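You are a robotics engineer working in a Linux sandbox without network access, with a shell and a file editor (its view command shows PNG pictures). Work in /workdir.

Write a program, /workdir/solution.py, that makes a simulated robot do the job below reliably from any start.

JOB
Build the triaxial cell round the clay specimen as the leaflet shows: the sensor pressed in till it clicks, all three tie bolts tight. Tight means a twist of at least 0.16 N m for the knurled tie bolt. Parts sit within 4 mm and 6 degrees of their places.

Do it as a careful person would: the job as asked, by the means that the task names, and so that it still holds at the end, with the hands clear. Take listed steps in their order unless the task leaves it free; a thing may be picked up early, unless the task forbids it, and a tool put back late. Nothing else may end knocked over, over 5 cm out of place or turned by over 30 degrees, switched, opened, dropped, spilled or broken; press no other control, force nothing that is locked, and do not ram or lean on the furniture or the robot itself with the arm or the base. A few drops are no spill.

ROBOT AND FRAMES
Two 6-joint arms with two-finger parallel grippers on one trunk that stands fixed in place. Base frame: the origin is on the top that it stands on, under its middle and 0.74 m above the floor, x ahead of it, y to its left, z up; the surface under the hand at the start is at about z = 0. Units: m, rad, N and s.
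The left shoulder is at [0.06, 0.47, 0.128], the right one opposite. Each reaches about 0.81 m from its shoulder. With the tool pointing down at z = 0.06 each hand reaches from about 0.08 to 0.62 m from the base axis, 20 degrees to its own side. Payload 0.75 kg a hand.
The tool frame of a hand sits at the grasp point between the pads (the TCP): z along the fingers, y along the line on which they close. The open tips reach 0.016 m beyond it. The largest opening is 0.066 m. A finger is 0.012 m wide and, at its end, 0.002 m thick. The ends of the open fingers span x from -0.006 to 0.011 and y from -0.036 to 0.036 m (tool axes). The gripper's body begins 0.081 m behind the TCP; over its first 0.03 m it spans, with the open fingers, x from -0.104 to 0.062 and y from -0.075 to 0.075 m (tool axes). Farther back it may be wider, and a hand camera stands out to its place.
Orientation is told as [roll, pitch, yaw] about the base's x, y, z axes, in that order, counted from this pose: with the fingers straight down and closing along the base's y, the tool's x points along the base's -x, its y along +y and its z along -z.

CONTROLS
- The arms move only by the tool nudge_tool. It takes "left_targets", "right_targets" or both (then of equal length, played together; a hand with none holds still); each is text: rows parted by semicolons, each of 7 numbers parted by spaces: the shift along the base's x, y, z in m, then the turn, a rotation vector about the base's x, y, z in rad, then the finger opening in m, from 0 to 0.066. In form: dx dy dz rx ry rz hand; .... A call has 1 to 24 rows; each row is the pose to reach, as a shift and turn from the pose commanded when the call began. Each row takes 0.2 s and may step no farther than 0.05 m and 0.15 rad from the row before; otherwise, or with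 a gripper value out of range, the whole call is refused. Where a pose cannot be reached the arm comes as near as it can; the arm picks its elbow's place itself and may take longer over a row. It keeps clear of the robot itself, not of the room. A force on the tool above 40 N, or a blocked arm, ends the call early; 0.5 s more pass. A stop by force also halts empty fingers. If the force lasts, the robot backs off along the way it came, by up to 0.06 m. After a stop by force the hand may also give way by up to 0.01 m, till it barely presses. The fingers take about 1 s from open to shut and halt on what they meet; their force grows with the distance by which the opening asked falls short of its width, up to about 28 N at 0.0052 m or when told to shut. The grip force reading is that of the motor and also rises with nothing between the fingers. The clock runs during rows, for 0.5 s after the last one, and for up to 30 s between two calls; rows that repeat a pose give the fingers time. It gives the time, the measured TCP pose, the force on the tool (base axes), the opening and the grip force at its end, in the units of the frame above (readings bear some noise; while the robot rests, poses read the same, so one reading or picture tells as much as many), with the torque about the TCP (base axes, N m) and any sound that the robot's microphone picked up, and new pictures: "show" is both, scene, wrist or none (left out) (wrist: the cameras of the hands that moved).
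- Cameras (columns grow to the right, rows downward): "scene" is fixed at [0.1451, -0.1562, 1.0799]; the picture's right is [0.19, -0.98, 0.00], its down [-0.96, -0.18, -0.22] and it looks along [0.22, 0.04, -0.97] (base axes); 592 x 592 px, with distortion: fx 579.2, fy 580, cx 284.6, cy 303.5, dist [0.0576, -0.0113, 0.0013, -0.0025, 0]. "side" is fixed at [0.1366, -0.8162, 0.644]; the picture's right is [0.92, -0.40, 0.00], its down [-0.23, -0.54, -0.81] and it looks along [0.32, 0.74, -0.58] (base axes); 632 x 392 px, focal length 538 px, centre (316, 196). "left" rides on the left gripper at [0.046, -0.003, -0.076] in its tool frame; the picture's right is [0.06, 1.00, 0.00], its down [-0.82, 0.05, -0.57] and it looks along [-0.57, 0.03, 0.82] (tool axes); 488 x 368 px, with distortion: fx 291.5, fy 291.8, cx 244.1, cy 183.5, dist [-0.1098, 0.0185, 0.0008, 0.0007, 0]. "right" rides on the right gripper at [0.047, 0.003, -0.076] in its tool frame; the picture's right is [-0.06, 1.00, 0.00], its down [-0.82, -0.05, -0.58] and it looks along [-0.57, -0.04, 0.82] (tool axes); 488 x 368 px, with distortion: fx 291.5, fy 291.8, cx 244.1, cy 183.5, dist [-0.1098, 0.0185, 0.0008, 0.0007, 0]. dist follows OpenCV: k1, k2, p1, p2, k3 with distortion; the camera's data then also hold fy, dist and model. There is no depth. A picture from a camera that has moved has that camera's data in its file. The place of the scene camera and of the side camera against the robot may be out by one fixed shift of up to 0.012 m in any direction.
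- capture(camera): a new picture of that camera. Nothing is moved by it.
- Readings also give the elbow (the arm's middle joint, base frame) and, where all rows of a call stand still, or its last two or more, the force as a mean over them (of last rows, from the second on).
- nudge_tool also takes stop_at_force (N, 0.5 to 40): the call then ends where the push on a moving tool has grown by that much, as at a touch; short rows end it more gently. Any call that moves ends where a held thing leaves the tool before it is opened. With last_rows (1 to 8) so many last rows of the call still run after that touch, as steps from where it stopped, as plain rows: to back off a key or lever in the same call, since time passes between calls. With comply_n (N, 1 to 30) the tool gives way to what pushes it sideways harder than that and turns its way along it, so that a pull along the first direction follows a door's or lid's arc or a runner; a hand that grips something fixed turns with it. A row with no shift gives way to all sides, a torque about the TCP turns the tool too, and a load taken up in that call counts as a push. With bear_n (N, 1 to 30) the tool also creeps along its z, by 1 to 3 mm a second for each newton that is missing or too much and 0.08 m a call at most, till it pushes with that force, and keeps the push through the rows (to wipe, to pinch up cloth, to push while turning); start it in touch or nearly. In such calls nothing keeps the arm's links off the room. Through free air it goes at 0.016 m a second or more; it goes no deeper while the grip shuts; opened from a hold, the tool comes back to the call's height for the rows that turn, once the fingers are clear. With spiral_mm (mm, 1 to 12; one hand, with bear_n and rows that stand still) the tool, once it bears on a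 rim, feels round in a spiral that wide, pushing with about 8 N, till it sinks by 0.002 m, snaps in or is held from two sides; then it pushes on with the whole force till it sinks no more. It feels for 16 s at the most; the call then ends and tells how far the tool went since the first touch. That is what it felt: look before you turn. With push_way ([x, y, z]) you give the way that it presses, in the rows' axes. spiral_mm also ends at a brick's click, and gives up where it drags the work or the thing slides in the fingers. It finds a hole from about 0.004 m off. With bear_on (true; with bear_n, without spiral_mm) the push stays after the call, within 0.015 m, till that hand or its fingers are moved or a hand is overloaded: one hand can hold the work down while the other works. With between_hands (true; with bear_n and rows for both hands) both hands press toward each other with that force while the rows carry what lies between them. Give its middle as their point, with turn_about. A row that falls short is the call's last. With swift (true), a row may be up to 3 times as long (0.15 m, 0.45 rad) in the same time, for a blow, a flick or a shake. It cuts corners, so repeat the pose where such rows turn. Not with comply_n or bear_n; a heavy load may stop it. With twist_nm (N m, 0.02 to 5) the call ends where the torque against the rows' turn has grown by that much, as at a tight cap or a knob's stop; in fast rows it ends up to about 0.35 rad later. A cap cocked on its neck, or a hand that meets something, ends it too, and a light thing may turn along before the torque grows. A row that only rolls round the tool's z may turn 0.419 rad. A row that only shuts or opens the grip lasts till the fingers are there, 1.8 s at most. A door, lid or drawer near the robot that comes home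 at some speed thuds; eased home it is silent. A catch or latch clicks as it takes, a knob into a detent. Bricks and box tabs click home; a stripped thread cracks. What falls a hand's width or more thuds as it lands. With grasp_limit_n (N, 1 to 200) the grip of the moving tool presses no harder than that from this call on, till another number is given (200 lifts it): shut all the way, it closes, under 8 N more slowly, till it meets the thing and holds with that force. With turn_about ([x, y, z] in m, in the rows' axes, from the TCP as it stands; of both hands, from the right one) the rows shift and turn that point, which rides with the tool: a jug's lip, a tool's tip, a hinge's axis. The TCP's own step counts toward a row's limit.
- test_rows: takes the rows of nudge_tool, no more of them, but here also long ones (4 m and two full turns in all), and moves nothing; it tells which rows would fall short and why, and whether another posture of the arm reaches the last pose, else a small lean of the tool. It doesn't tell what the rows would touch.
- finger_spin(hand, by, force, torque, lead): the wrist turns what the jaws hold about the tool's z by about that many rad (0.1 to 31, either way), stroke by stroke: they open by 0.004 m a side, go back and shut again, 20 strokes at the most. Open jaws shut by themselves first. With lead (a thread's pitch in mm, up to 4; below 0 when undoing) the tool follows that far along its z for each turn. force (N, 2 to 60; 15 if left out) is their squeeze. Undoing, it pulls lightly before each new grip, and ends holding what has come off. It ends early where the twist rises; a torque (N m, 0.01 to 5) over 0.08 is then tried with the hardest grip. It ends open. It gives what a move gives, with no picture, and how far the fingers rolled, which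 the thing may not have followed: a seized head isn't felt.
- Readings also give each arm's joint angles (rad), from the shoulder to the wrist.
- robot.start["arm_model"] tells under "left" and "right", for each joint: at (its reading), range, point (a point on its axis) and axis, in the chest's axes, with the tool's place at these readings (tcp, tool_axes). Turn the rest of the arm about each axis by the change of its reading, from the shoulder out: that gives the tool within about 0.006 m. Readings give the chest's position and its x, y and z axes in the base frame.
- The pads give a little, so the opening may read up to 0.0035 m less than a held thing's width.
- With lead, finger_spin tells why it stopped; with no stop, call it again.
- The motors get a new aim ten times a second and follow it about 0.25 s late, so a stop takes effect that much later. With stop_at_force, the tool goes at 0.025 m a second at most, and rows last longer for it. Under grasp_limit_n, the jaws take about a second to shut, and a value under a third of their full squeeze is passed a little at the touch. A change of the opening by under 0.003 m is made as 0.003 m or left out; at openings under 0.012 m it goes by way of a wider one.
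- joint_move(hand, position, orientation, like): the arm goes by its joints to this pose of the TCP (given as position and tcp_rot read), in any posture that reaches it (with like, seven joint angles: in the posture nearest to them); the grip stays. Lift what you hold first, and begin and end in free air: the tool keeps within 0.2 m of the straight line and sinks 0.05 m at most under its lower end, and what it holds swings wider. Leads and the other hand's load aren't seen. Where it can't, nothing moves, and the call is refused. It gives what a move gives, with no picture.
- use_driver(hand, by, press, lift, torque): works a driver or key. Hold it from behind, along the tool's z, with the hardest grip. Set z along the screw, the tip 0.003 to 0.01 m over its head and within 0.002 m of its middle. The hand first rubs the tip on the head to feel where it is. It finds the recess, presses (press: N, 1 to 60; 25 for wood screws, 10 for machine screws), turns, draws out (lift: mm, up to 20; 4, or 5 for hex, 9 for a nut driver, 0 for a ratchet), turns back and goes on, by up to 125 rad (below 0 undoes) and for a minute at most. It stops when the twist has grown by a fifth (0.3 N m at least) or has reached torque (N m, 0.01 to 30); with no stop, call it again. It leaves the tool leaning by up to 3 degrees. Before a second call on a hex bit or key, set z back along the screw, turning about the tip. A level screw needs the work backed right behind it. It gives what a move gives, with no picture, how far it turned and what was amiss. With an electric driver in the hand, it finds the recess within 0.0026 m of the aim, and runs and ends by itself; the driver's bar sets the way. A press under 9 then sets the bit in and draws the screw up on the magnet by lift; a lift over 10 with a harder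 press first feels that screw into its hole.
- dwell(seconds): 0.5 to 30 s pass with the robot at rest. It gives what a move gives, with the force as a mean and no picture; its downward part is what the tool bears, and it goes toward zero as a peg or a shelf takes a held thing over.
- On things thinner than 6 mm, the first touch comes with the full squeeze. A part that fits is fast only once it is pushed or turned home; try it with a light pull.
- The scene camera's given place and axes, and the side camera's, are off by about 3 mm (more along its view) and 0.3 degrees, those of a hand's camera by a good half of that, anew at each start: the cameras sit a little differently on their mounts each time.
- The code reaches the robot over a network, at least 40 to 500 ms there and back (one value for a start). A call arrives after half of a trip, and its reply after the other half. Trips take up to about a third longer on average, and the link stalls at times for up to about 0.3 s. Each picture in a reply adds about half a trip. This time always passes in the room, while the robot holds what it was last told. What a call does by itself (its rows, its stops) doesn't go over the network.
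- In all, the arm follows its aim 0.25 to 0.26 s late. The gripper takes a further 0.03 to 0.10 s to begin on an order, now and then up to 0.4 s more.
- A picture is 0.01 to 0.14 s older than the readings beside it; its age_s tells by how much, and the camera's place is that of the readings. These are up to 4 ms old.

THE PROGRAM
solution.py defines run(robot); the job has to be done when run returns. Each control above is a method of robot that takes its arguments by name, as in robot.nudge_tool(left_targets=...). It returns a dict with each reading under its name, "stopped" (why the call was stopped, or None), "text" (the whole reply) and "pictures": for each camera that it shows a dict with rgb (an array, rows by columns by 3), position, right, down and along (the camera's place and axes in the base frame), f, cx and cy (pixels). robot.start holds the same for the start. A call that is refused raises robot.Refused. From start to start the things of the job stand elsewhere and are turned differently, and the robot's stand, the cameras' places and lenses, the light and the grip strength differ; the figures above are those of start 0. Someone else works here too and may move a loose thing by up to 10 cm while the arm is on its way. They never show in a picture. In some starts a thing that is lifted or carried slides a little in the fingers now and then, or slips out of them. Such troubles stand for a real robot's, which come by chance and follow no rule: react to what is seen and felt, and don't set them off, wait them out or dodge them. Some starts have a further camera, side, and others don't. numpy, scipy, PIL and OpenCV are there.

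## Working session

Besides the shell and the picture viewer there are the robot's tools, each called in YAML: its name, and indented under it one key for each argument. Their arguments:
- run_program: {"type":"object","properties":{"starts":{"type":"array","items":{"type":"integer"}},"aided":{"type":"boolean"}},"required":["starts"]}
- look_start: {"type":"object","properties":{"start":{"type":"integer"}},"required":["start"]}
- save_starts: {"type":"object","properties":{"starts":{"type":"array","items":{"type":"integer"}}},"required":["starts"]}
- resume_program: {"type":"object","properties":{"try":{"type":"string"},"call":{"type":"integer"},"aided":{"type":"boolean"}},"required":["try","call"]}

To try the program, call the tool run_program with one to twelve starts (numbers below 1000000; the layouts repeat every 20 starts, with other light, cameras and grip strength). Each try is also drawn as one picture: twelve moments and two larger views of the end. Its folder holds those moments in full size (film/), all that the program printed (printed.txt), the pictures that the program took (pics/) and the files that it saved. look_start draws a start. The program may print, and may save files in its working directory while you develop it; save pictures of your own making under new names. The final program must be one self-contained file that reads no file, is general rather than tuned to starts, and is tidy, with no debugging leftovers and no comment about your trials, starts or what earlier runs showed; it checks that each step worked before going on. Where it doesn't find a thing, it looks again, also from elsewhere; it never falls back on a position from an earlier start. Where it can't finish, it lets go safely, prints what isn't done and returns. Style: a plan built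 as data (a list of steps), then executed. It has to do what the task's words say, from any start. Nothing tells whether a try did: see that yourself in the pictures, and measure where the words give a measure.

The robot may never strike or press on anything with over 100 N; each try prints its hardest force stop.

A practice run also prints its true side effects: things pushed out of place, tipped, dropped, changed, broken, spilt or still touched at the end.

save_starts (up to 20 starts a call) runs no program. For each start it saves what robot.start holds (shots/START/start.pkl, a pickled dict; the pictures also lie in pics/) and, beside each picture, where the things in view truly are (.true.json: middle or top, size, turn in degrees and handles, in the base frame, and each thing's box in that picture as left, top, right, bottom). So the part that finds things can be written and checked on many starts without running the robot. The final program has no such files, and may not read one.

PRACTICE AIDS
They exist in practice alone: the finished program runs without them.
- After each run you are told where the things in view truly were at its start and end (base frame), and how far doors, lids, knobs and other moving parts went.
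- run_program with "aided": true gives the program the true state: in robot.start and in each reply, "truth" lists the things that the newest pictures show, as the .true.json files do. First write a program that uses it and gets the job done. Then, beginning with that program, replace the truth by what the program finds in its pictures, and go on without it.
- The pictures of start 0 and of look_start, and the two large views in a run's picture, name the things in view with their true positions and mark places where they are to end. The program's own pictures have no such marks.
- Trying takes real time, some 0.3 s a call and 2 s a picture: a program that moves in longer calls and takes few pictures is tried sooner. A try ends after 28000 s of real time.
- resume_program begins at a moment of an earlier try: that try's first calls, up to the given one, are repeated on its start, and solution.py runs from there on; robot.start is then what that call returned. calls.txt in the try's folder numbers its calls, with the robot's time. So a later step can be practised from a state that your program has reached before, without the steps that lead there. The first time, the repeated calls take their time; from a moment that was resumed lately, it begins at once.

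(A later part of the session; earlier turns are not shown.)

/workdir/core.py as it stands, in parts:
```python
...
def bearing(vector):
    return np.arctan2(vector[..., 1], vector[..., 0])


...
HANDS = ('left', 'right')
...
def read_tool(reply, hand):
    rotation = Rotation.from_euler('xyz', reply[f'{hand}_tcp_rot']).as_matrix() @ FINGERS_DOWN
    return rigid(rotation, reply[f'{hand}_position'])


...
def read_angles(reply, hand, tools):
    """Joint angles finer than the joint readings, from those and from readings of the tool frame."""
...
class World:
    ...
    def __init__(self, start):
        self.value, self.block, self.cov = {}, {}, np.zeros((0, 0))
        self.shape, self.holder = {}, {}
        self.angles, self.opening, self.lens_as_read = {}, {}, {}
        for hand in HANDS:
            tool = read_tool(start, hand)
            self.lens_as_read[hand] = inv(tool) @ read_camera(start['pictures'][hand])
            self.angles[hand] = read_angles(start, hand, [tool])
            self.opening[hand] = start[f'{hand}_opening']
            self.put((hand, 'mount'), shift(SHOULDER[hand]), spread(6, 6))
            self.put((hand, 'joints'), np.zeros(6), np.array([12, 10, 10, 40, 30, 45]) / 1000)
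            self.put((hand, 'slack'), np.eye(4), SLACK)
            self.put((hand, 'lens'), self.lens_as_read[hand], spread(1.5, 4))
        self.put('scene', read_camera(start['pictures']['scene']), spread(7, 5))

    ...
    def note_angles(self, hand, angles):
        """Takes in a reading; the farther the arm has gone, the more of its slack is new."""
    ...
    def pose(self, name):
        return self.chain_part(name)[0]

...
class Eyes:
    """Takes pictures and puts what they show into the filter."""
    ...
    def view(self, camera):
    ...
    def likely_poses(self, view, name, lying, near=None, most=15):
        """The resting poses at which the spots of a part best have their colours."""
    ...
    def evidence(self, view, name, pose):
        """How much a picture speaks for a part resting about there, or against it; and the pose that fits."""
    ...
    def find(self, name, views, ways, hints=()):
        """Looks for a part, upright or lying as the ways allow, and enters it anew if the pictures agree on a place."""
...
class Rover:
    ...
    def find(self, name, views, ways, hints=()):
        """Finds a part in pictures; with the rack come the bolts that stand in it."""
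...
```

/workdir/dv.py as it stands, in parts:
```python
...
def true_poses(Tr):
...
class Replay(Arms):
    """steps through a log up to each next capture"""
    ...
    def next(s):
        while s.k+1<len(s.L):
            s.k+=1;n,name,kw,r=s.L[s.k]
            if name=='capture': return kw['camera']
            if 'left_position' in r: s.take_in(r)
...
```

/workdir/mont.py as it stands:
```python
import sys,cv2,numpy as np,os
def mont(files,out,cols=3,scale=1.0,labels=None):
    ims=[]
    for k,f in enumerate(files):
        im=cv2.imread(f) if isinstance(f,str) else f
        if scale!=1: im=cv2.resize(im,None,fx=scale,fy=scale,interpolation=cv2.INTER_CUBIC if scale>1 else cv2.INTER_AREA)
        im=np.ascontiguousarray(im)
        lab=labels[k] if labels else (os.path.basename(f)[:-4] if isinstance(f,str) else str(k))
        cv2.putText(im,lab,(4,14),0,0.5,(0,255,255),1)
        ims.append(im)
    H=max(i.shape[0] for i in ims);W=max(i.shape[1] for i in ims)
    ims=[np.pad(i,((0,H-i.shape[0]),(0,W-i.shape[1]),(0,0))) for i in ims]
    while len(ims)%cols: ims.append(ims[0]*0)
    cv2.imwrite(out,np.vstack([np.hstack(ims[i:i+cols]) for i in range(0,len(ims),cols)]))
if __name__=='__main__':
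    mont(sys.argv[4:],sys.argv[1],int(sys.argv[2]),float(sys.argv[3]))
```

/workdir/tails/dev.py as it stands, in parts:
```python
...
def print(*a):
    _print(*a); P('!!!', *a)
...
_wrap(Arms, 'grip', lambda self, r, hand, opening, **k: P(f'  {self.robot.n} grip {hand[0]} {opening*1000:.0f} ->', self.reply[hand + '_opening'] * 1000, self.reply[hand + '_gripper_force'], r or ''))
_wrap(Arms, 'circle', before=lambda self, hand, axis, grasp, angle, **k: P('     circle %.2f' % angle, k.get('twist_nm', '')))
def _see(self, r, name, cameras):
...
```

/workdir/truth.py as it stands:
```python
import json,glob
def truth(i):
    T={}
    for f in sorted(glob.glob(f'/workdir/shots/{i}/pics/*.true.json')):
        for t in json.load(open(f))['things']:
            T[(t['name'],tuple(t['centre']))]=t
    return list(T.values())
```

```bash
cd /workdir; sed -i "s/before=lambda self, hand, axis, grasp, angle, \*\*k:/before=lambda self, hand, axis, grasp, angle, *a, **k:/" tails/dev.py; cat > dk <<'E'
#!/bin/bash
# very compact log: ./dk run from to
./dl "$@" | sed -e 's/ [0-9]* [lr] [0-9]*@[0-9]* \[[^]]*\] \(tz [-0-9.]* \)\?|//g; s/offset [a-z]* \?[123]\? /o/g; s/ lean /~/g; s/ (the readings are from after the stop)//g; s/the force on the tool passed its limit/FORCE/g; s/\[ /[/g; s/ \]/]/g; s/ |/|/g'
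E
chmod +x dk; ./dk 023_start127 "STEP 8" | head -c 3300; echo; echo; ./dk 023_start128 "STEP 8" | head -c 3300; echo; grep -h "^STEP 10" runs/023_*/dev.txt | cut -d' ' -f8-; grep -v "^left\|^right" runs/023_start129/dev.txt | head -12
```

```text
STEP 8 start bolt 2 call 321 cpu 55 mem 296| 322 S: be hd sr rm b1|
TAKE bolt 2 right cost 2.2 o49 [-22.8 29.4]| 325 R: b2 b3| 327 R: b2 b3| 329 R: b2 b3| 330 grip r 0 -> 27.2 24.3| 332 r 6@583 [-0.7 -0.4 1.6] tz -0.04 STOP 8 : the held thing left the tool|!!! start bolt 2: the bolt 2 has left the hand| 333 grip r 41 -> 41.0 0.1|!!! find again bolt 2 334| 335 S: be hd sr rm b1| 337 R: be b3| 339 R: be hd rm b1 b2 b3| FOUND bolt 2 [483. -282.6 8.1]~1| 340 S: be hd rm b1 b2 b3|
TAKE bolt 2 right cost 2.3 o49 [47. 29.4]| 342 R: be sr te b2| 344 R: be b2| 346 R: be b2| 348 grip r 0 -> 26.4 24.8| 350 r 6@614 [1. 0.5 -1.3] tz 0.10 STOP 7 : the held thing left the tool|!!! start bolt 2: the bolt 2 has left the hand| 351 grip r 41 -> 40.599999999999994 0.1|!!! find again bolt 2 352| 353 S: be hd rm b1 b3| 355 R: be te b1 b2 b3| FOUND bolt 2 [483.5 -283.4 8.]~1| 356 S: be hd rm b1 b2|
TAKE bolt 2 right cost 2.5 o49 [-83.3 30.2]| 358 R: b2 b3| 360 R: b2 b3| 362 R: b2 b3| 363 grip r 0 -> 26.8 25.1| 365 R: b2 b3| o[143.7 -311.3 26.3]~1.5| in hand vs plan [1.7 0.7 -0.9 5.5 -12.3 0.2]| 369 R: hd b2| 370 L: be hd sr te b1 b2| o[-5.5 24.2 25.]~0.8| 373 R: hd b2| 374 L: be hd sr te b1 b2| o[-4.6 23.5 10.3]~0.5| 378 R: hd b2| 379 L: be hd sr te b1 b2| o[-5. 16.2 11.1]~0.3| 381 R: hd b2| 382 L: be hd sr te b1 b2| o[-3.2 17. 11.2]~0.6| 384 R: hd b2| 385 L: be hd sr te b1 b2| o[-1.8 7.8 9.9]~0.5| 389 R: hd b2| 390 L: be hd sr te b1 b2| o[0.2 0.5 14.]~0.9| 392 R: hd b2| 393 L: be hd sr te b1 b2| o[-0.5 -0.2 11.8]~0.7| LOWER| 395 R: hd b1 b2| 396 L: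 be hd sr te b1 b2| o[1.2 2.4 0.6]~1.1| 401 R: hd b1 b2| 402 L: be hd sr te b1 b2| o[-0.7 -1.7 1.]~0.3| 406 R: hd b1 b2| 407 L: be hd sr te b1 b2| o[-0.9 -2.1 1.3]~0.3| 411 R: hd b1 b2| 412 L: be hd sr te b1 b2| o[-0.9 -1.8 1.3]~0.2|!!! start bolt 2: the bolt 2 cannot be held true to its seat| 415 r 2@706 [2.5 -6. -10.1] tz -0.13 STOP 5 : FORCE at 40 N| 417 r 3@709 [3.7 -15. -9.7] tz -0.12 STOP 4 : FORCE at 40 N| 419 r 4@711 [4.9 -21.7 -9.5] tz -0.08 STOP 4 : FORCE at 40 N| 420 S: be hd sr rm b3| 423 r 5@716 [5.6 -21.3 -21.2] STOP 4 : FORCE at 40 N|!!! start bolt 2: the right arm was stopped on its way: STOP 4 : FORCE at 40 N| 426 r 2@720 [1.3 -7.5 -8.8] tz -0.06 STOP 4 : FORCE at 40 N| 428 r 3@722 [2.9 -16.1 -8.7] tz -0.12 STOP 4 : FORCE at 40 N| 430 r 4@724 [4.1 -22.8 -8.4] tz -0.06 STOP 4 : FORCE at 40 N|!!! start bolt 2: the right arm has no clear way| 434 r 2@740 [-0.1 -0.2 -7.6] tz -0.08 STOP 6 : FORCE at 40 N| 436 r 2@743 [1.4 -7.8 -7.5] tz -0.07 STOP 4 : FORCE at 40 N| 438 r 3@745 [2.9 -16.4 -7.5] tz -0.09 STOP 4 : FORCE at 40 N| 440 r 4@747 [4.5 -23.3 -7.3] tz -0.07 STOP 4 : FORCE at 40 N| 441 S: be hd rm b3| 445 r 12@759 [8.1 -12.4 -19.2] STOP 14 : FORCE at 40 N|!!! start bolt 2: the right arm was stopped on its way: STOP 14 : FORCE at 40 N| 447 r 2@761 [-2.8 -5.9 -6.9] tz -0.04 STOP 5 : FORCE at 40 N| 449 r 3@764 [-1.3 -13.8 -6.7] tz -0.04 STOP 4 : FORCE at 40 N| 451 r 4@766 [0.3 -22.3 -6.7] tz -0.08 STOP 4 : FORCE at 40 N| 453 r 5@768 [1.5 -29. -6.6] tz -0.11 STOP 4 : FORCE at 40 N|!!! GAVE UP start bolt 2|!!! clear way||During handling of the above exception, another exception occurred:||Traceback (most recent call last):| File "solution.py", line 1977, in run| for hand in HANDS: job.park(hand)| ~~~~~~~~^


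STEP 8 start bolt 2 call 377 cpu 63 mem 343| 378 S: be hd b3|
TAKE bolt 2 right cost 1.5 o49 [27.4 14.4]| 380 R: be te b1 b2| 382 R: be b1 b2| 385 R: be b2| 386 grip r 0 -> 27.0 27.0| 388 R: be te b1 b2| o[71.7 -247.6 24.]~1.3| in hand vs plan [-0.6 0.3 0.6 2.1 5.2 -2.8]| 392 R: hd b2| 393 L: be hd sr te b1 b2| o[19.2 14.4 22.6]~0.1| 395 R: hd b2| 396 L: be hd sr te b1 b2| o[18.5 14. 7.9]~0.2| 399 R: hd b2| 400 L: be hd sr te b1 b2| o[13. 10.7 10.7]~0.3| 402 R: hd b2| 403 L: be hd sr te b1 b2| o[6.4 4.2 11.2]~0.3| 405 R: hd b2| 406 L: be hd sr te b1 b2| o[-0.4 0.5 9.9]~0.3| LOWER| 408 R: hd b2| 409 L: be hd sr te b1 b2| o[0.9 2.2 4.2]~1.5| 414 R: hd b2| 415 L: be hd sr te b1 b2| o[0.6 1. 12.4]~0.4| 417 R: hd b2| 418 L: be hd sr te b1 b2| o[1.3 2. 0.6]~0.7| 421 R: hd b2| 422 L: be hd sr te b1 b2| o[0.8 0.1 11.2]~0.4| 424 R: hd b2| 425 L: be hd sr te b1 b2| o[1.6 2.7 0.6]~0.9| 428 R: hd b2| 429 L: be hd sr te b1 b2| o[0.6 1. 9.7]~0.5| 431 R: hd b2| 432 L: be hd sr te b1 b2| o[1.6 2.9 0.6]~0.8| 436 R: hd b2| 437 L: be hd sr te b1 b2| o[0.5 0.9 9.9]~0.4| 439 R: hd b2| 440 L: be hd sr te b1 b2| o[1.9 2.8 0.6]~1.0| 445 R: b2 BAD head| 446 L: be hd sr te b1 b2| o[3.8 -5.1 1.3]~0.7| 450 R: b2 BAD head| 451 L: be hd sr te b1 b2| o[4.1 -4. 1.8]~0.6| 455 R: b2 BAD head| 456 L: be hd sr te b1 b2| o[5. -3.5 1.8]~1.0|!!! start bolt 2: the bolt 2 cannot be held true to its seat| 459 r 2@680 [-0.3 0.1 -9.9] tz 0.03 STOP 5 : FORCE at 40 N| 461 r 2@683 [-5.7 -1.2 -7.4] tz 0.00 STOP 4 : FORCE at 40 N| 463 r 3@685 [-9.9 -2. -2.8] tz -0.02 STOP 4 : FORCE at 40 N| 464 S: b3 BAD base head| 467 r 4@689 [-20.1 11.5 18.1] STOP 4 : the held thing left the tool|!!! start bolt 2: the right arm was stopped on its way: STOP 4 : the held thing left the tool| 468 grip r 41 -> 41.0 0.1|!!! find again bolt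 2 469| 470 S: b3 BAD base head| 472 R: be hd BAD bolt 1 bolt 2| 474 R: be hd b1 b2| FOUND bolt 2 [308.4 -14.3 29.7]~0| 475 S: be hd b1 b2|
TAKE bolt 2 right cost 1.9 o49 [-2.7 15.5]| 477 R: hd b2 BAD sensor| 479 R: hd b2| 482 R: hd b2| 485 grip r 0 -> 26.7 27.2| 490 R: b2 BAD head| o[16.1 7.3 0.7]~1.4| in hand vs plan [-1.1 -1. 0.6 -7.5 7.8 1.]| 495 r 25@744 [20.9 -6.2 -17.5] STOP 16 : FORCE at 40 N|!!! start bolt 2: the right arm was stopped on its way: STOP 16 : FORCE at 40 N| 497 S: b3 BAD base head sensor bolt 1| 501 R: b2 BAD head| 502 L: b2 b3 BAD base head sensor tube bolt 1| o[22.4 15.5 15.9]~1.3| 506 R: b2 BAD head| 507 L: b2 b3 BAD base head sensor tube bolt 1| o[20.6 14.3 10.2]~0.5|!!! start bolt 2: the base is not where it was| 511 R: BAD head bolt 1 bolt 2| o[70.5 -246.5 42.3]~0.4 UNSEEN|!!! start bolt 2: the base is not where it was| 512 S: rm b3 BAD base head sensor bolt 1|!!! find again base 512| 513 S: rm b3 BAD head sensor bolt 1| 515 R: be BAD head bolt 2| FOUND base [332.1 -48.1 0.]~0|!!! start bolt 2: the right arm has no clear way| 520 R: be BAD bolt 2| o[22.6 -255.3 40.1]~0.7 UNSEEN| 522 R: be BAD bolt 2| o[23.9 -256.9 28.3]~0.7 UNSEEN| 525 R: be BAD bolt 2| o[22.7 -257.5 25.6]~0.9 UNSEEN| LOWER| 530 R: be b3 BAD bolt 2| o[23.1 -258.3 -23.6]~0.8 UNSEEN| 531 grip r 41 -> 41.4 0.3| 533 R: be BAD head bolt 2| o[23.4 -258.3 -23.4]~0.8 UNSEEN|!!! GAVE UP start bolt 2|END {'bolt 1': array([-0.1, 45.9, 30.2]), 'head': array([0.2, 1. , 150.6]), 'clay': arra
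cpu 67 mem 243
cpu 75 mem 291
cpu 70 mem 268
cpu 83 mem 292
cpu 92 mem 261
cpu 85 mem 294
cpu 73 mem 298
cpu 79 mem 331
cpu 78 mem 268
  3 move l 24 rows t=8 miss [-0.4 -0.6  0.1] 
  6 move r 26 rows t=17 miss [-0.7 -1.  -0.9] 
  8 move r 11 rows t=31 miss [ 0.4  0.4 -0.7] 
  9 look right ok:  
  10 move r 17 rows t=38 miss [-1.2  1.3  1.4] 
  11 look right ok:  
  13 move r 22 rows t=48 miss [-0.  -0.2  0.6] 
  14 look right ok:  
  15 move r 13 rows t=55 miss [ 0.8  1.2 -2.1] 
  16 look right ok:  
  18 move r 15 rows t=65 miss [-0.6 -1.   3.4] 
  19 look right ok:  
```

```bash
cd /workdir; cat > t6.py <<'E'
from dv import *
R=Replay('023_start129');w=R.world;e=Eyes(w,R);views=[]
def take_in(r):
    R.reply=r
    for h in HANDS: w.note_angles(h,read_angles(r,h,[read_tool(r,h)]));w.opening[h]=r[h+'_opening']
R.take_in=take_in
TP=true_poses(truth(9));ims=[]
while len(views)<6:
    c=R.next();v=e.view(c);views.append(v);ims.append(cv2.resize(v.rgb[...,::-1],(488,368)) if c!='scene' else v.rgb[100:468,50:538,::-1].copy())
    if c=='scene': print('leaflet',e.find('leaflet',[v],[False]),w.pose('leaflet')[:3,3]*1000,np.degrees(bearing(w.pose('leaflet')[:3,0])),TP['leaflet'][:3,3]*1000)
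    lp=e.likely_poses(v,'base',False)
    print(c,v.table,[(round(l,2),int(norm((p-TP['base'])[:2,3])*1000)) for l,p in lp[:5]],e.evidence(v,'base',TP['base'])[0])
mont(ims,'v/a.png',3,1,['']*6)
E
python3 t6.py
```

```text
leaflet True [788.3 -85.2   0. ] 99.97896940508183 [526.5 -10.3   0. ]
scene [ 0.  -0.1  5. ] [(np.float64(0.54), 432), (np.float64(0.52), 422), (np.float64(0.52), 407), (np.float64(0.51), 433), (np.float64(0.51), 408)] 0.3300772222964586
right [ 0.1 -0.1  5. ] [(np.float64(0.48), 402), (np.float64(0.47), 390), (np.float64(0.46), 393)] 0.44678485232890136
right [ 0.1 -0.1  5.2] [(np.float64(0.56), 391), (np.float64(0.55), 390), (np.float64(0.52), 402), (np.float64(0.52), 352), (np.float64(0.51), 378)] 0
right [ 0.1 -0.1  5. ] [] 0.35147730982162745
right [ 0.1 -0.1  5.1] [(np.float64(0.47), 361), (np.float64(0.46), 348)] 0.3609705956339297
right [ 0.1 -0.1  4.8] [(np.float64(0.51), 382)] 0.37427435916638124
```

View /workdir/v/a.png

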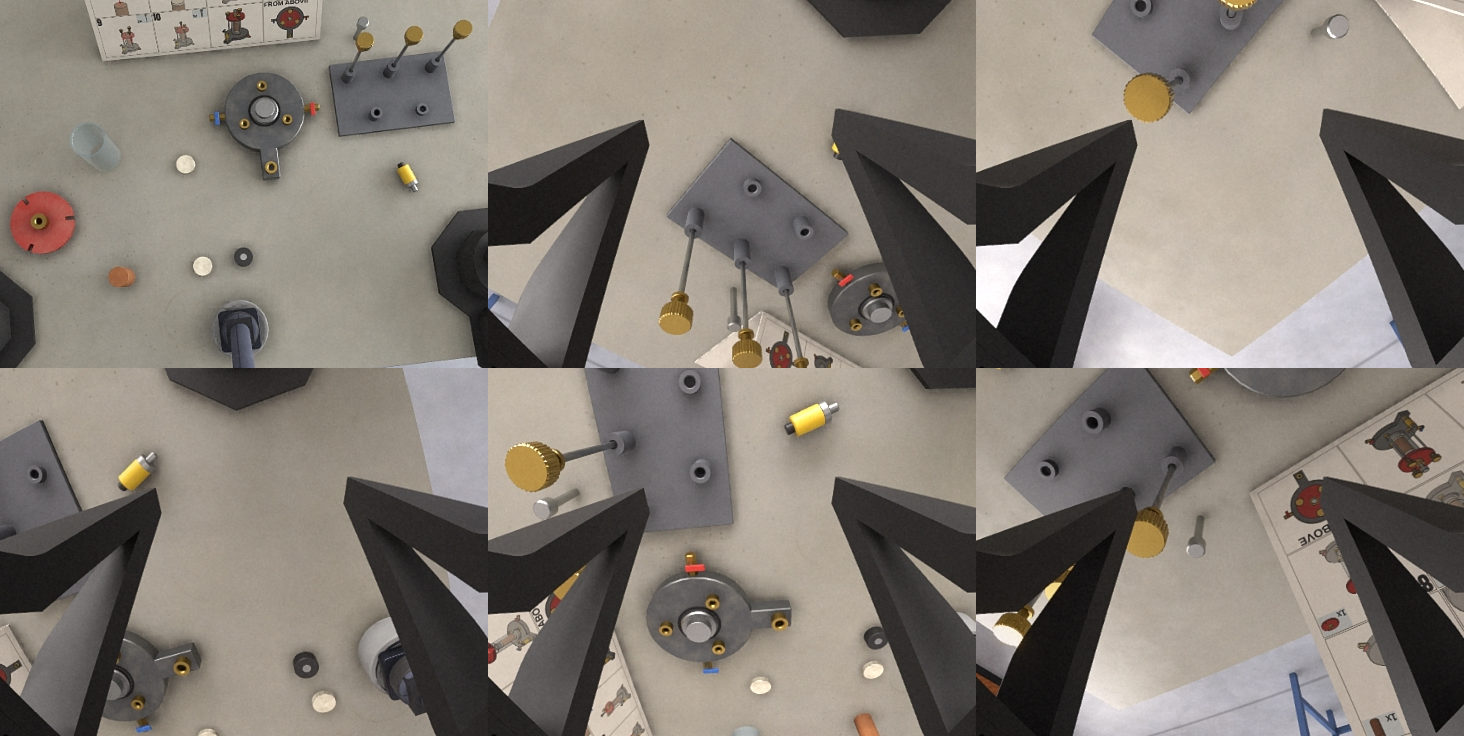

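```bash
cd /workdir; wc -l src/*.py; cat src/h_job.py
```

```text
  162 src/a_geometry.py
  195 src/b_shapes.py
  250 src/c_view.py
  145 src/d_world.py
  209 src/e_eyes.py
  244 src/f_planner.py
  162 src/g_arms.py
  516 src/h_job.py
 1883 total


# ---------------------------------------------------------------- the plan

# The seat is given in the frame of what the part is on; the approach lists the offsets through which it comes in.
Step = namedtuple('Step', 'work part on seat approach')


def plan():
    """The steps of the leaflet. All three bolts are started before the first is made tight."""
    def step(work, part, seat, approach=(), on='base'):
        return Step(work, part, on, shift(seat * MM), np.reshape(approach, (-1, 3)) * MM)

    bolts = [(f'bolt {k + 1}', insert, level(bearing(insert))) for k, insert in enumerate(INSERTS)]
    return [step('press in', 'sensor', PORT + 18 * Z, [26 * Z, 17 * Z]),
            step('stand', 'stone 1', PEDESTAL_TOP * Z, [18 * Z, 8 * Z]),
            step('stand', 'clay', 50 * Z, [18 * Z, 8 * Z]),
            step('stand', 'stone 2', 120 * Z, [18 * Z, 8 * Z]),
            step('stand', 'cap', 128 * Z, [18 * Z, 8 * Z]),
            step('stand', 'tube', GASKET_TOP * Z, [134 * Z, 60 * Z, 13 * Z]),
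            step('stand', 'head', 150 * Z, [22 * Z, 13 * Z]),
            *[step('start', bolt, insert - 4 * Z, [out * outward + 11 * Z for out in (24, 17, 8, 0)])
              for bolt, insert, outward in bolts],
            *[step('tighten', bolt, insert - 10 * Z) for bolt, insert, _ in bolts],
            step('stand', 'ram', -6 * Z, [60 * Z, 49 * Z], on='head')]


# ---------------------------------------------------------------- getting about and searching

# Where each hand looks at first: the point (mirrored for the right hand), the heading and the tilt in degrees.
SWEEP = [('base', 0, 10), ('base', 50, -10), ('base', -50, 0), ((0.48, 0.12), 0, 0), ((0.52, 0.38), 20, 0),
         ((0.28, 0.42), 80, -15), ((0.16, 0.24), -70, -15), ((0.15, 0.05), -20, -10)]
FAINT = ('tube', 'ram')
SURVEY_HEIGHT = 0.23


class Rover:
    """Takes the arms about the table, and keeps track of where the parts are."""

    def __init__(self, robot):
        self.world = World(robot.start)
        self.arms, self.planner = Arms(robot, self.world), Planner(self.world)
        self.eyes = Eyes(self.world, self.arms)

    def travel(self, hand, route):
        stopped = self.arms.drive(hand, route)
        if stopped:
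            raise Trouble(f'the {hand} arm was stopped on its way: {stopped}')

    def park(self, hand):
        goal = from_polar(hand, [0.6 * np.sign(SHOULDER[hand][1]), 0.24, 0.3, 0, 0, 0])
        if gap(self.world.tool(hand), goal)[0] > 0.02:
            self.go(hand, goal, may_park=False)

    def go(self, hand, goal, may_park=True):
        """Goes to a frame by a clear way. If there is none the other arm leaves, and a narrower way will do."""
        try:
            route = self.planner.route(hand, goal)
        except Trouble:
            if may_park:
                self.park(OTHER[hand])
                return self.go(hand, goal, may_park=False)
            route = self.planner.route(hand, goal, 0.4 * WAY_MARGIN)
        self.travel(hand, route)

    def make_room(self, hand, tools):
        """Sends the other arm away if this one would come near it at these frames."""
        (centres, radii), (others, sizes) = self.planner.balls(hand, tools), self.planner.balls(OTHER[hand])
        if (cdist(centres, others) - radii[:, None] - sizes).min() < ARM_MARGIN + WAY_MARGIN:
            self.park(OTHER[hand])

    def lend_eye(self, hand, target, tools):
        """Has the other hand watch a point from the side, clear of this arm's frames. Gives the cameras to use."""
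        helper, planner = OTHER[hand], self.planner
        busy = planner.balls(hand, np.vstack([tools, self.world.tool(hand)[None]]))
        options = planner.viewpoints(helper, target, (0.15, 0.19, 0.24, 0.3))
        sights = (options @ self.world.value[helper, 'lens'])[:, :3, 3] - target
        own = (tools[-1] @ self.world.value[hand, 'lens'])[:3, 3] - target
        alike = (sights @ own / norm(sights, axis=1) / norm(own)) ** 2
        rays = target + np.linspace(0.2, 1, 9)[:, None, None] * sights
        screened = (cdist(rays.reshape(-1, 3), busy[0]) - busy[1]).min(1).reshape(9, len(sights)).min(0) < 12 * MM
        far_from_now = joint_length(self.world.angles_for(helper, options) - self.world.angles[helper])
        costs = (5 * norm(sights, axis=1) + 1.5 * alike + 2 * screened + 0.7 * far_from_now
                 + 1.5 * np.abs(sights[:, 2] / norm(sights, axis=1) - 0.5))
        with suppress(Trouble):
            self.travel(helper, planner.route(helper, planner.first_clear(helper, options, costs, busy)))
            return [hand, helper]
        self.make_room(hand, tools)
        return [hand]

    def look_at(self, hand, target, heading, tilt, distances=(0.3, 0.36, 0.42)):
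        """A picture of a point from high up, as nearly with that heading and tilt as can be; None if out of reach."""
        tools = self.planner.viewpoints(hand, target, distances, SURVEY_HEIGHT)
        _, _, height, headings, tilts, _ = to_polar(hand, tools).T
        costs = np.abs(headings - np.radians(heading)) + 2 * np.abs(tilts - np.radians(tilt)) + 4 * height
        with suppress(Trouble):
            self.go(hand, self.planner.first_clear(hand, tools, costs, None))
            return self.eyes.look(hand)

    def find(self, name, views, ways, hints=()):
        """Finds a part in pictures; with the rack come the bolts that stand in it."""
        if self.eyes.find(name, views, ways, hints) and name == 'rack':
            for k, socket in enumerate(BOLT_SOCKETS):
                pose = self.world.pose('rack') @ shift(np.r_[socket, RACK_TOP] * MM)
                self.world.add(f'bolt {k + 1}', BOLT, pose, spread([4, 4, 0.3], [5, 5, 0]))
                for view in self.eyes.recall(views):
                    self.eyes.track(view, f'bolt {k + 1}')

    def search(self, name, views, ways, hints=()):
        """Looks for a part from one place after another, first round the hints, till a close look bears a find out."""
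        places = list(table_grid(0.2, (0.13, -0.45), (0.6, 0.4)))
        if hints:
            near = hints[0][:3, 3] * (X + Y)
            places = [near, near] + sorted(places, key=lambda place: norm(place - near))
        for attempt, place in enumerate(places):
            if name not in self.world.shape:
                self.find(name, views, ways, hints if attempt < 4 else ())
            found = name in self.world.shape
            place = carry(self.world.pose(name), SHAPES[name].spots[0].point)[0] if found else place
            hand = min(HANDS, key=lambda hand: norm(place - SHOULDER[hand]))
            view = self.look_at(hand, place, (0, 60, -60)[attempt % 3], -10, (0.24, 0.3, 0.36))
            if view:
                views.append(view)
                if found and self.eyes.evidence(view, name, self.world.pose(name))[0] > 0.05:
                    return
            self.world.forget(name)
        raise Trouble(f'the {name} is nowhere to be seen')

    def survey(self):
        """Finds all parts, and learns the errors of both arms from what their cameras show."""
        world = self.world
        for hand in HANDS:
            self.arms.anchor(hand)
            self.park(hand)
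        views = [self.eyes.view('scene')]
        wanted = ['leaflet'] + [name for name in SHAPES if name != 'leaflet' and SHAPES[name] is not BOLT]
        for name in wanted:
            if name not in FAINT:
                self.find(name, views, [name == 'sensor'])
        if 'base' not in world.shape:
            self.search('base', views, [False])
        for hand in HANDS:
            side = np.sign(SHOULDER[hand][1])
            for point, heading, tilt in SWEEP:
                target = world.pose('base')[:3, 3] if point == 'base' else np.array([point[0], side * point[1], 0.02])
                views += filter(None, [self.look_at(hand, target, side * heading, tilt)])
        for name in wanted:
            if name not in world.shape:
                self.find(name, views, [name == 'sensor'])
        for name in wanted[1:]:
            votes = [self.eyes.evidence(view, name, world.pose(name))[0]
                     for view in self.eyes.recall(views) if name in world.shape]
            if sum(votes) < 0.8 and not (name == 'rack' and votes):
                self.search(name, views, [name == 'sensor'])

    def find_again(self, name, hints=()):
        """For a part that is not where it was thought to be."""
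        hints = [self.world.pose(name), *hints]
        self.world.forget(name)
        ways = [False, True] if name.split()[0] in LONG_PARTS else [False]
        self.search(name, [self.eyes.look('scene')], ways, hints)

    def check_table(self):
        """Finds those loose parts again that have gone missing from the pictures."""
        self.eyes.look('scene')
        for name in SHAPES:
            loose = name not in SCENERY and not self.world.holder[name]
            if loose and (name not in self.world.shape or self.eyes.missed[name] > 2):
                self.find_again(name)


# ---------------------------------------------------------------- the job

ATTEMPTS = 6
TABLE_APPROACH = np.outer([LIFT, LIFT - 4 * MM], Z)
THREAD_LEAD = 1 * MM / (2 * np.pi)
FREE_TURN, FULL_TURN, MOST_TURN = 34, 40, 62       # rad; a started bolt has about six turns to go
SHORT_STROKE, PROOF_TURN = 1.3, 3.6


class Job(Rover):
    """Carries the steps out. Seats are passed on as functions, since each picture refines them."""

    def __init__(self, robot):
        super().__init__(robot)
        self.busy, self.width = None, 0        # the hand that is round a part, and the part's width there
        self.origin = {}                       # where each part was taken from
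        self.turned = Counter()                # how far each bolt has been turned
        self.works = {'stand': self.stand, 'press in': self.press_in, 'start': self.start, 'tighten': self.tighten}

    # ---- taking and letting go

    def holds(self):
        return abs(self.world.opening[self.busy] - self.width) < 4 * MM

    def see(self, name, cameras):
        """Looks with these cameras; says whether one of them shows the part."""
        return any([self.eyes.look(camera).seen[name] for camera in cameras])

    def see_held(self, name, cameras):
        """Measures how a part sits in the hand, where it may have slid."""
        if not self.holds():
            raise Trouble(f'the {name} has left the hand')
        self.world.loosen(name, spread(0.2, [4, 4, 1]))
        self.see(name, cameras)

    def reach_for(self, name, choice):
        """Brings the open fingers round a part, looking on the way."""
        world, arms, hand, shape = self.world, self.arms, choice.hand, SHAPES[name]
        above_part = axis_ends(shape)[1, 2] - shape.grip.height + 14 * MM

        def backed_off(distance):
            return world.pose(name) @ choice.grasp @ shift(-distance * Z)

        self.make_room(hand, np.array([backed_off(0), backed_off(STAND_OFF), shift(LIFT * Z) @ backed_off(0)]))
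        self.planner.tried[hand].append(backed_off(0))
        arms.jaws[hand] = choice.opening
        self.go(hand, backed_off(STAND_OFF))
        self.busy, self.width, expected = hand, choice.width, world.pose(name)
        for distance, then in ((STAND_OFF, above_part), (above_part, 0), (0, None)):
            if self.eyes.look(hand).seen[name] is False or gap(expected, world.pose(name))[0] > 12 * MM:
                raise Trouble(f'the {name} is not where it was')
            if distance < STAND_OFF:
                arms.settle(hand, backed_off(distance), 1.2 * MM)
            if then is not None and arms.line(hand, backed_off(then)):
                raise Trouble(f'the hand was stopped on its way to the {name}')

    def shut(self, name):
        self.arms.grip(self.busy, 0, grasp_limit_n=SHAPES[name].grip.squeeze)
        if not self.holds():
            raise Trouble(f'the fingers have missed the {name}')

    def take(self, step, choice):
        name, hand = step.part, choice.hand
        self.reach_for(name, choice)
        self.shut(name)
        if name not in self.origin or not self.is_near_seat(step):
            self.origin[name] = self.world.pose(name)
        self.world.grasp(name, hand)
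        if self.is_near_seat(step):
            self.back_out(step)
        else:
            self.arms.line(hand, shift(LIFT * Z) @ self.world.tool(hand), free=False)
        self.see_held(name, [hand])

    def withdraw(self):
        """Draws the open hand back along its fingers, as far as the arm gets."""
        hand, self.busy = self.busy, None
        tools = self.world.tool(hand) @ shift(-np.linspace(0, STAND_OFF, 15)[:, None] * Z)
        self.arms.line(hand, tools[np.cumprod(self.planner.ease(hand, tools[1:]) > -0.02).sum()])
        self.arms.jaws[hand] = WIDE_OPEN

    def let_go(self, name):
        self.arms.grip(self.busy, release_opening(SHAPES[name]))
        self.world.hand_over(name, None)
        self.world.loosen(name, spread(0.7, [12, 12, 5]))
        self.world.loosen('base', SHOVE / 3)
        self.withdraw()

    # ---- bringing a part to a seat

    def seat(self, step):
        """Where a part is to go. A bolt comes in lined up with its slot in the head plate."""
        seat = self.world.pose(step.on) @ step.seat
        if step.work == 'start':
            way = min(carry(inv(seat) @ self.world.pose('head'), SLOTS * MM), key=lambda way: norm(way[:2]))
            seat = seat @ exp6(np.r_[0 * Z, np.cross(Z, way / norm(way))])
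        return seat

    def approach(self, step):
        return step.approach @ self.world.pose(step.on)[:3, :3].T

    def misses(self, name, pose):
        """How far the lower and the upper end of a part are from where a pose has them."""
        ends = axis_ends(SHAPES[name])
        return carry(self.world.pose(name), ends) - carry(pose, ends)

    def is_near_seat(self, step):
        ways = np.vstack([self.approach(step), 0 * Z])
        return norm(self.misses(step.part, self.seat(step))[0] - ways, axis=1).min() < 40 * MM

    def tool_for(self, name, pose):
        return pose @ inv(self.world.value[name])

    def hover(self, name, seat, way, cameras, within=1.2 * MM):
        """Holds a part at an offset from its seat, correcting by what the cameras show."""
        for _ in range(3):
            ends = carry(self.world.value[name], axis_ends(SHAPES[name]))
            self.arms.settle(self.busy, self.tool_for(name, shift(way) @ seat()), within, ends)
            self.see_held(name, cameras)
            miss = stray(self.misses(name, shift(way) @ seat()))
            if miss < 1.2 * within:
                return
        if miss > 3.5 * MM:
            raise Trouble(f'the {name} cannot be held true to its seat')

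    def bring(self, name, seat, approach):
        """Carries a held part through the offsets of its approach. Gives the cameras that watch it there."""
        tools = self.tool_for(name, shift(np.vstack([approach, 0 * Z])) @ seat())
        cameras = self.lend_eye(self.busy, seat()[:3, 3], tools)
        above = shift(12 * MM * Z) @ tools[0]
        self.go(self.busy, above if self.planner.ease(self.busy, above) > 0.02 else tools[0])
        self.see_held(name, cameras)
        for k, way in enumerate(approach):
            if self.eyes.missed['base'] > 2:
                raise Trouble('the base is not where it was')
            self.hover(name, seat, way, cameras, (1.2 if k else 2.5) * MM)
        return cameras

    def lower(self, name, seat, hover, cameras, proud=1.2 * MM):
        """Lowers a part till it stands on its seat. If it lands beside it, it is lifted and lowered anew."""
        beyond = 1.5 * MM
        for attempt in range(8):
            above = self.misses(name, seat())[:, 2].min()
            for height in [*np.arange(above - 14 * MM, 4 * MM, -14 * MM), -beyond]:
                self.arms.line(self.busy, self.tool_for(name, shift(height * Z) @ seat()), 0.005, free=False)
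                if self.misses(name, seat())[:, 2].min() > height + 6 * MM:
                    break
            self.see_held(name, cameras)
            misses = self.misses(name, seat())
            above, twisted = misses[:, 2].min(), abs(log6(inv(seat()) @ self.world.pose(name))[5])
            centred = max(norm(misses[0, :2]), twisted * BOLT_CIRCLE * MM) < (1.4 + 0.2 * attempt) * MM
            if centred and above < proud + 0.3 * beyond:
                return
            if centred and above < proud + 4 * MM and beyond < 4 * MM:
                beyond = min(beyond + above, 5 * MM)
            else:
                self.arms.line(self.busy, shift((hover[2] - above) * Z) @ self.world.tool(self.busy), free=False)
                self.hover(name, seat, hover, cameras)
                beyond = 1.5 * MM
        raise Trouble(f'the {name} does not go down on its seat')

    def back_out(self, step):
        """Takes a held part back through the offsets of its approach."""
        ways = np.vstack([self.approach(step), 0 * Z])
        now = self.misses(step.part, self.seat(step))[0]
        start = self.world.tool(self.busy)
        nearest = norm(ways - now, axis=1).argmin()
        for way in ways[:min(nearest + 1, len(ways) - 1)][::-1]:
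            self.arms.line(self.busy, shift(way - ways[nearest] + (ways[nearest] - now) * Z) @ start, 0.007, free=False)

    def put_down(self, name, spot):
        """Sets a held part down away from the cell."""
        cameras = self.bring(name, lambda: spot, TABLE_APPROACH)
        self.lower(name, lambda: spot, TABLE_APPROACH[-1], cameras, 2 * MM)
        self.let_go(name)
        self.see(name, cameras)

    def fetch(self, step, turning=0):
        """Takes a part, by way of the table if no one grasp will do, and holds it over its seat."""
        name, planner, world = step.part, self.planner, self.world
        task = self.seat(step), self.approach(step), turning
        for stopovers in range(2 * (not world.in_hand(name))):
            endings = planner.endings(name, world.pose(name), *task)
            choice = planner.choose(name, world.pose(name), endings)
            if choice.cost < np.inf:
                self.take(step, choice)
                break
            if stopovers:
                raise Trouble(f'no hand can bring the {name} to its place')
            choice, spot = planner.stopover(name, endings)
            self.take(step, choice)
            self.put_down(name, spot)
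        turned = planner.best_turn(name, *task)

        def seat():
            return self.seat(step) @ turned

        return seat, self.bring(name, seat, task[1])

    # ---- the kinds of work

    def stand(self, step):
        name = step.part
        seat, cameras = self.fetch(step)
        self.lower(name, seat, step.approach[-1], cameras)
        self.let_go(name)
        if not self.see(name, cameras):
            raise Trouble(f'the {name} is not to be seen on its seat')
        if norm(self.misses(name, seat())[0]) > 2.7 * MM or gap(seat(), self.world.pose(name))[1] > 0.07:
            raise Trouble(f'the {name} does not sit true')
        self.world.hand_over(name, 'base')

    def press_in(self, step):
        name, arms = step.part, self.arms
        seat, cameras = self.fetch(step)
        arms.heard = ''
        self.lower(name, seat, step.approach[-1], cameras, 4 * MM)
        for force in (15, 19, 23):
            arms.push(self.busy, -force * Z, self.world.pose(name)[:3, 3])
            self.world.loosen('base', SHOVE)
            self.see_held(name, cameras)
            if 'snap' in arms.heard or 'click' in arms.heard:
                self.let_go(name)
                self.see(name, cameras)
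                return self.world.hand_over(name, 'base')
        raise Trouble(f'the {name} has not clicked')

    def pin(self, step):
        """A bolt whose thread has caught stands on the axis of its insert."""
        world = self.world
        height = (inv(world.pose('base')) @ world.pose(step.part))[2, 3]
        world.add(step.part, BOLT, shift(step.seat[:3, 3] * (X + Y) + height * Z), spread([0.3, 0.3, 2], [2, 2, 0]), 'base')
        world.loosen('base', SHOVE)
        world.loosen('head', spread([0.5, 0.5, 0.1], [2, 2, 15]))

    def start(self, step):
        """Puts a bolt in and turns it till its thread has caught, which a light pull tells."""
        name, world, arms = step.part, self.world, self.arms
        seat, cameras = self.fetch(step, turning=2)
        hand = self.busy
        for _ in range(3):
            self.lower(name, seat, step.approach[-1], cameras, 1.5 * MM)
            axis, grasp = seat(), inv(seat()) @ world.tool(hand)
            angle = self.planner.swing(hand, name, axis, grasp, 2.5)
            arms.circle(hand, shift(-2 * MM * Z) @ axis, grasp, -angle, free=False)
            before = world.tool(hand)
            arms.line(hand, shift(7 * MM * Z) @ before, 0.003, free=False)
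            caught = self.holds() and (world.tool(hand) - before)[2, 3] < 3.5 * MM
            if caught:
                self.pin(step)
                arms.grip(hand, release_opening(BOLT))
            arms.circle(hand, shift(3 * MM * Z) @ axis, rigid(turn(Z, -angle)) @ grasp, angle, free=caught)
            if caught:
                self.withdraw()
                if self.see(name, cameras):
                    return
                raise Trouble(f'the {name} does not stand in its insert')
            self.see_held(name, cameras)
        raise Trouble(f'the thread of the {name} does not catch')

    def stroke(self, name, grasp, angle):
        """Grips a bolt, turns it, lets go and swings back. Gives the angle that the hand went through."""
        world, arms, hand = self.world, self.arms, self.busy
        arms.settle(hand, world.pose(name) @ grasp, 1.2 * MM)
        self.shut(name)
        axis = world.pose(name)
        arms.circle(hand, axis, grasp, -angle, free=False)
        arms.grip(hand, release_opening(BOLT))
        made = angle / 2 - wrap(bearing((inv(axis) @ world.tool(hand))[:3, 1]) - bearing(grasp[:3, 1]) + angle / 2)
        arms.circle(hand, axis, rigid(turn(Z, -made)) @ grasp, made, 0.021)
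        world.loosen(name, spread([0, 0, 0.2 + 0.15 * made], 0))
        world.loosen('base', SHOVE)
        return made

    def tighten(self, step):
        """Runs a bolt down in long strokes and ends with short ones, since long slipping would drag the base.

        It is tight once it is down and sinks no more: the fingers then slip, which takes about twice the twist asked.
        """
        name, world, history = step.part, self.world, []
        self.pin(step)
        choice, arc = self.planner.choose_for_turning(name, self.seat(step))
        tools = world.pose(name) @ rigid(turn(Z, np.linspace(-arc, 0, 10))) @ choice.grasp
        cameras = self.lend_eye(choice.hand, carry(world.pose(name), BOLT.grip.floor * Z)[0], tools)
        self.reach_for(name, choice)
        while self.turned[name] < MOST_TURN:
            angle = min(arc, max(FREE_TURN - self.turned[name], SHORT_STROKE))
            made = self.stroke(name, choice.grasp, angle)
            self.turned[name] += made
            if made < 0.15 or not self.see(name, cameras):
                raise Trouble(f'the {name} cannot be followed on its way down')
            height = self.misses(name, self.seat(step))[0, 2]
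            history.append((self.turned[name], height))
            earlier = [before for turned, before in history if turned < self.turned[name] - PROOF_TURN]
            at_rest = earlier and earlier[-1] - height < 0.4 * THREAD_LEAD * PROOF_TURN
            if at_rest and self.turned[name] > FULL_TURN and height < 4 * MM:
                return self.withdraw()
        raise Trouble(f'the {name} does not get tight')

    # ---- trying again

    def recover(self, step, put_back):
        """After trouble, gets the hand clear. A part that is still held is backed out, and put back if asked."""
        name, world, hand = step.part, self.world, self.busy
        if world.in_hand(name) and self.holds():
            if self.is_near_seat(step):
                self.back_out(step)
            if put_back:
                self.put_down(name, self.origin[name])
            return
        if world.in_hand(name):
            world.hand_over(name, None)
        if hand:
            self.arms.grip(hand, release_opening(SHAPES[name]))
            self.withdraw()
        if step.work != 'tighten':
            self.find_again(name, [self.origin.get(name, world.pose(name)), self.seat(step)])

    def carry_out(self, step):
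        """Says whether the step could be done. If not, the hands end empty."""
        for attempt in range(ATTEMPTS):
            try:
                if attempt:
                    self.recover(step, put_back=attempt % 2 == 0)
                self.check_table()
                self.works[step.work](step)
                return True
            except Trouble as trouble:
                print(f'{step.work} {step.part}: {trouble}')
        with suppress(Trouble):
            self.recover(step, put_back=True)
        return False


def run(robot):
    job, steps = Job(robot), plan()
    try:
        job.survey()
        while steps and job.carry_out(steps[0]):
            steps.pop(0)
        for hand in HANDS:
            job.park(hand)
    except Trouble as trouble:
        print(trouble)
    print('Not done: ' + ', '.join(f'{step.work} {step.part}' for step in steps) if steps else 'The cell is built.')
```

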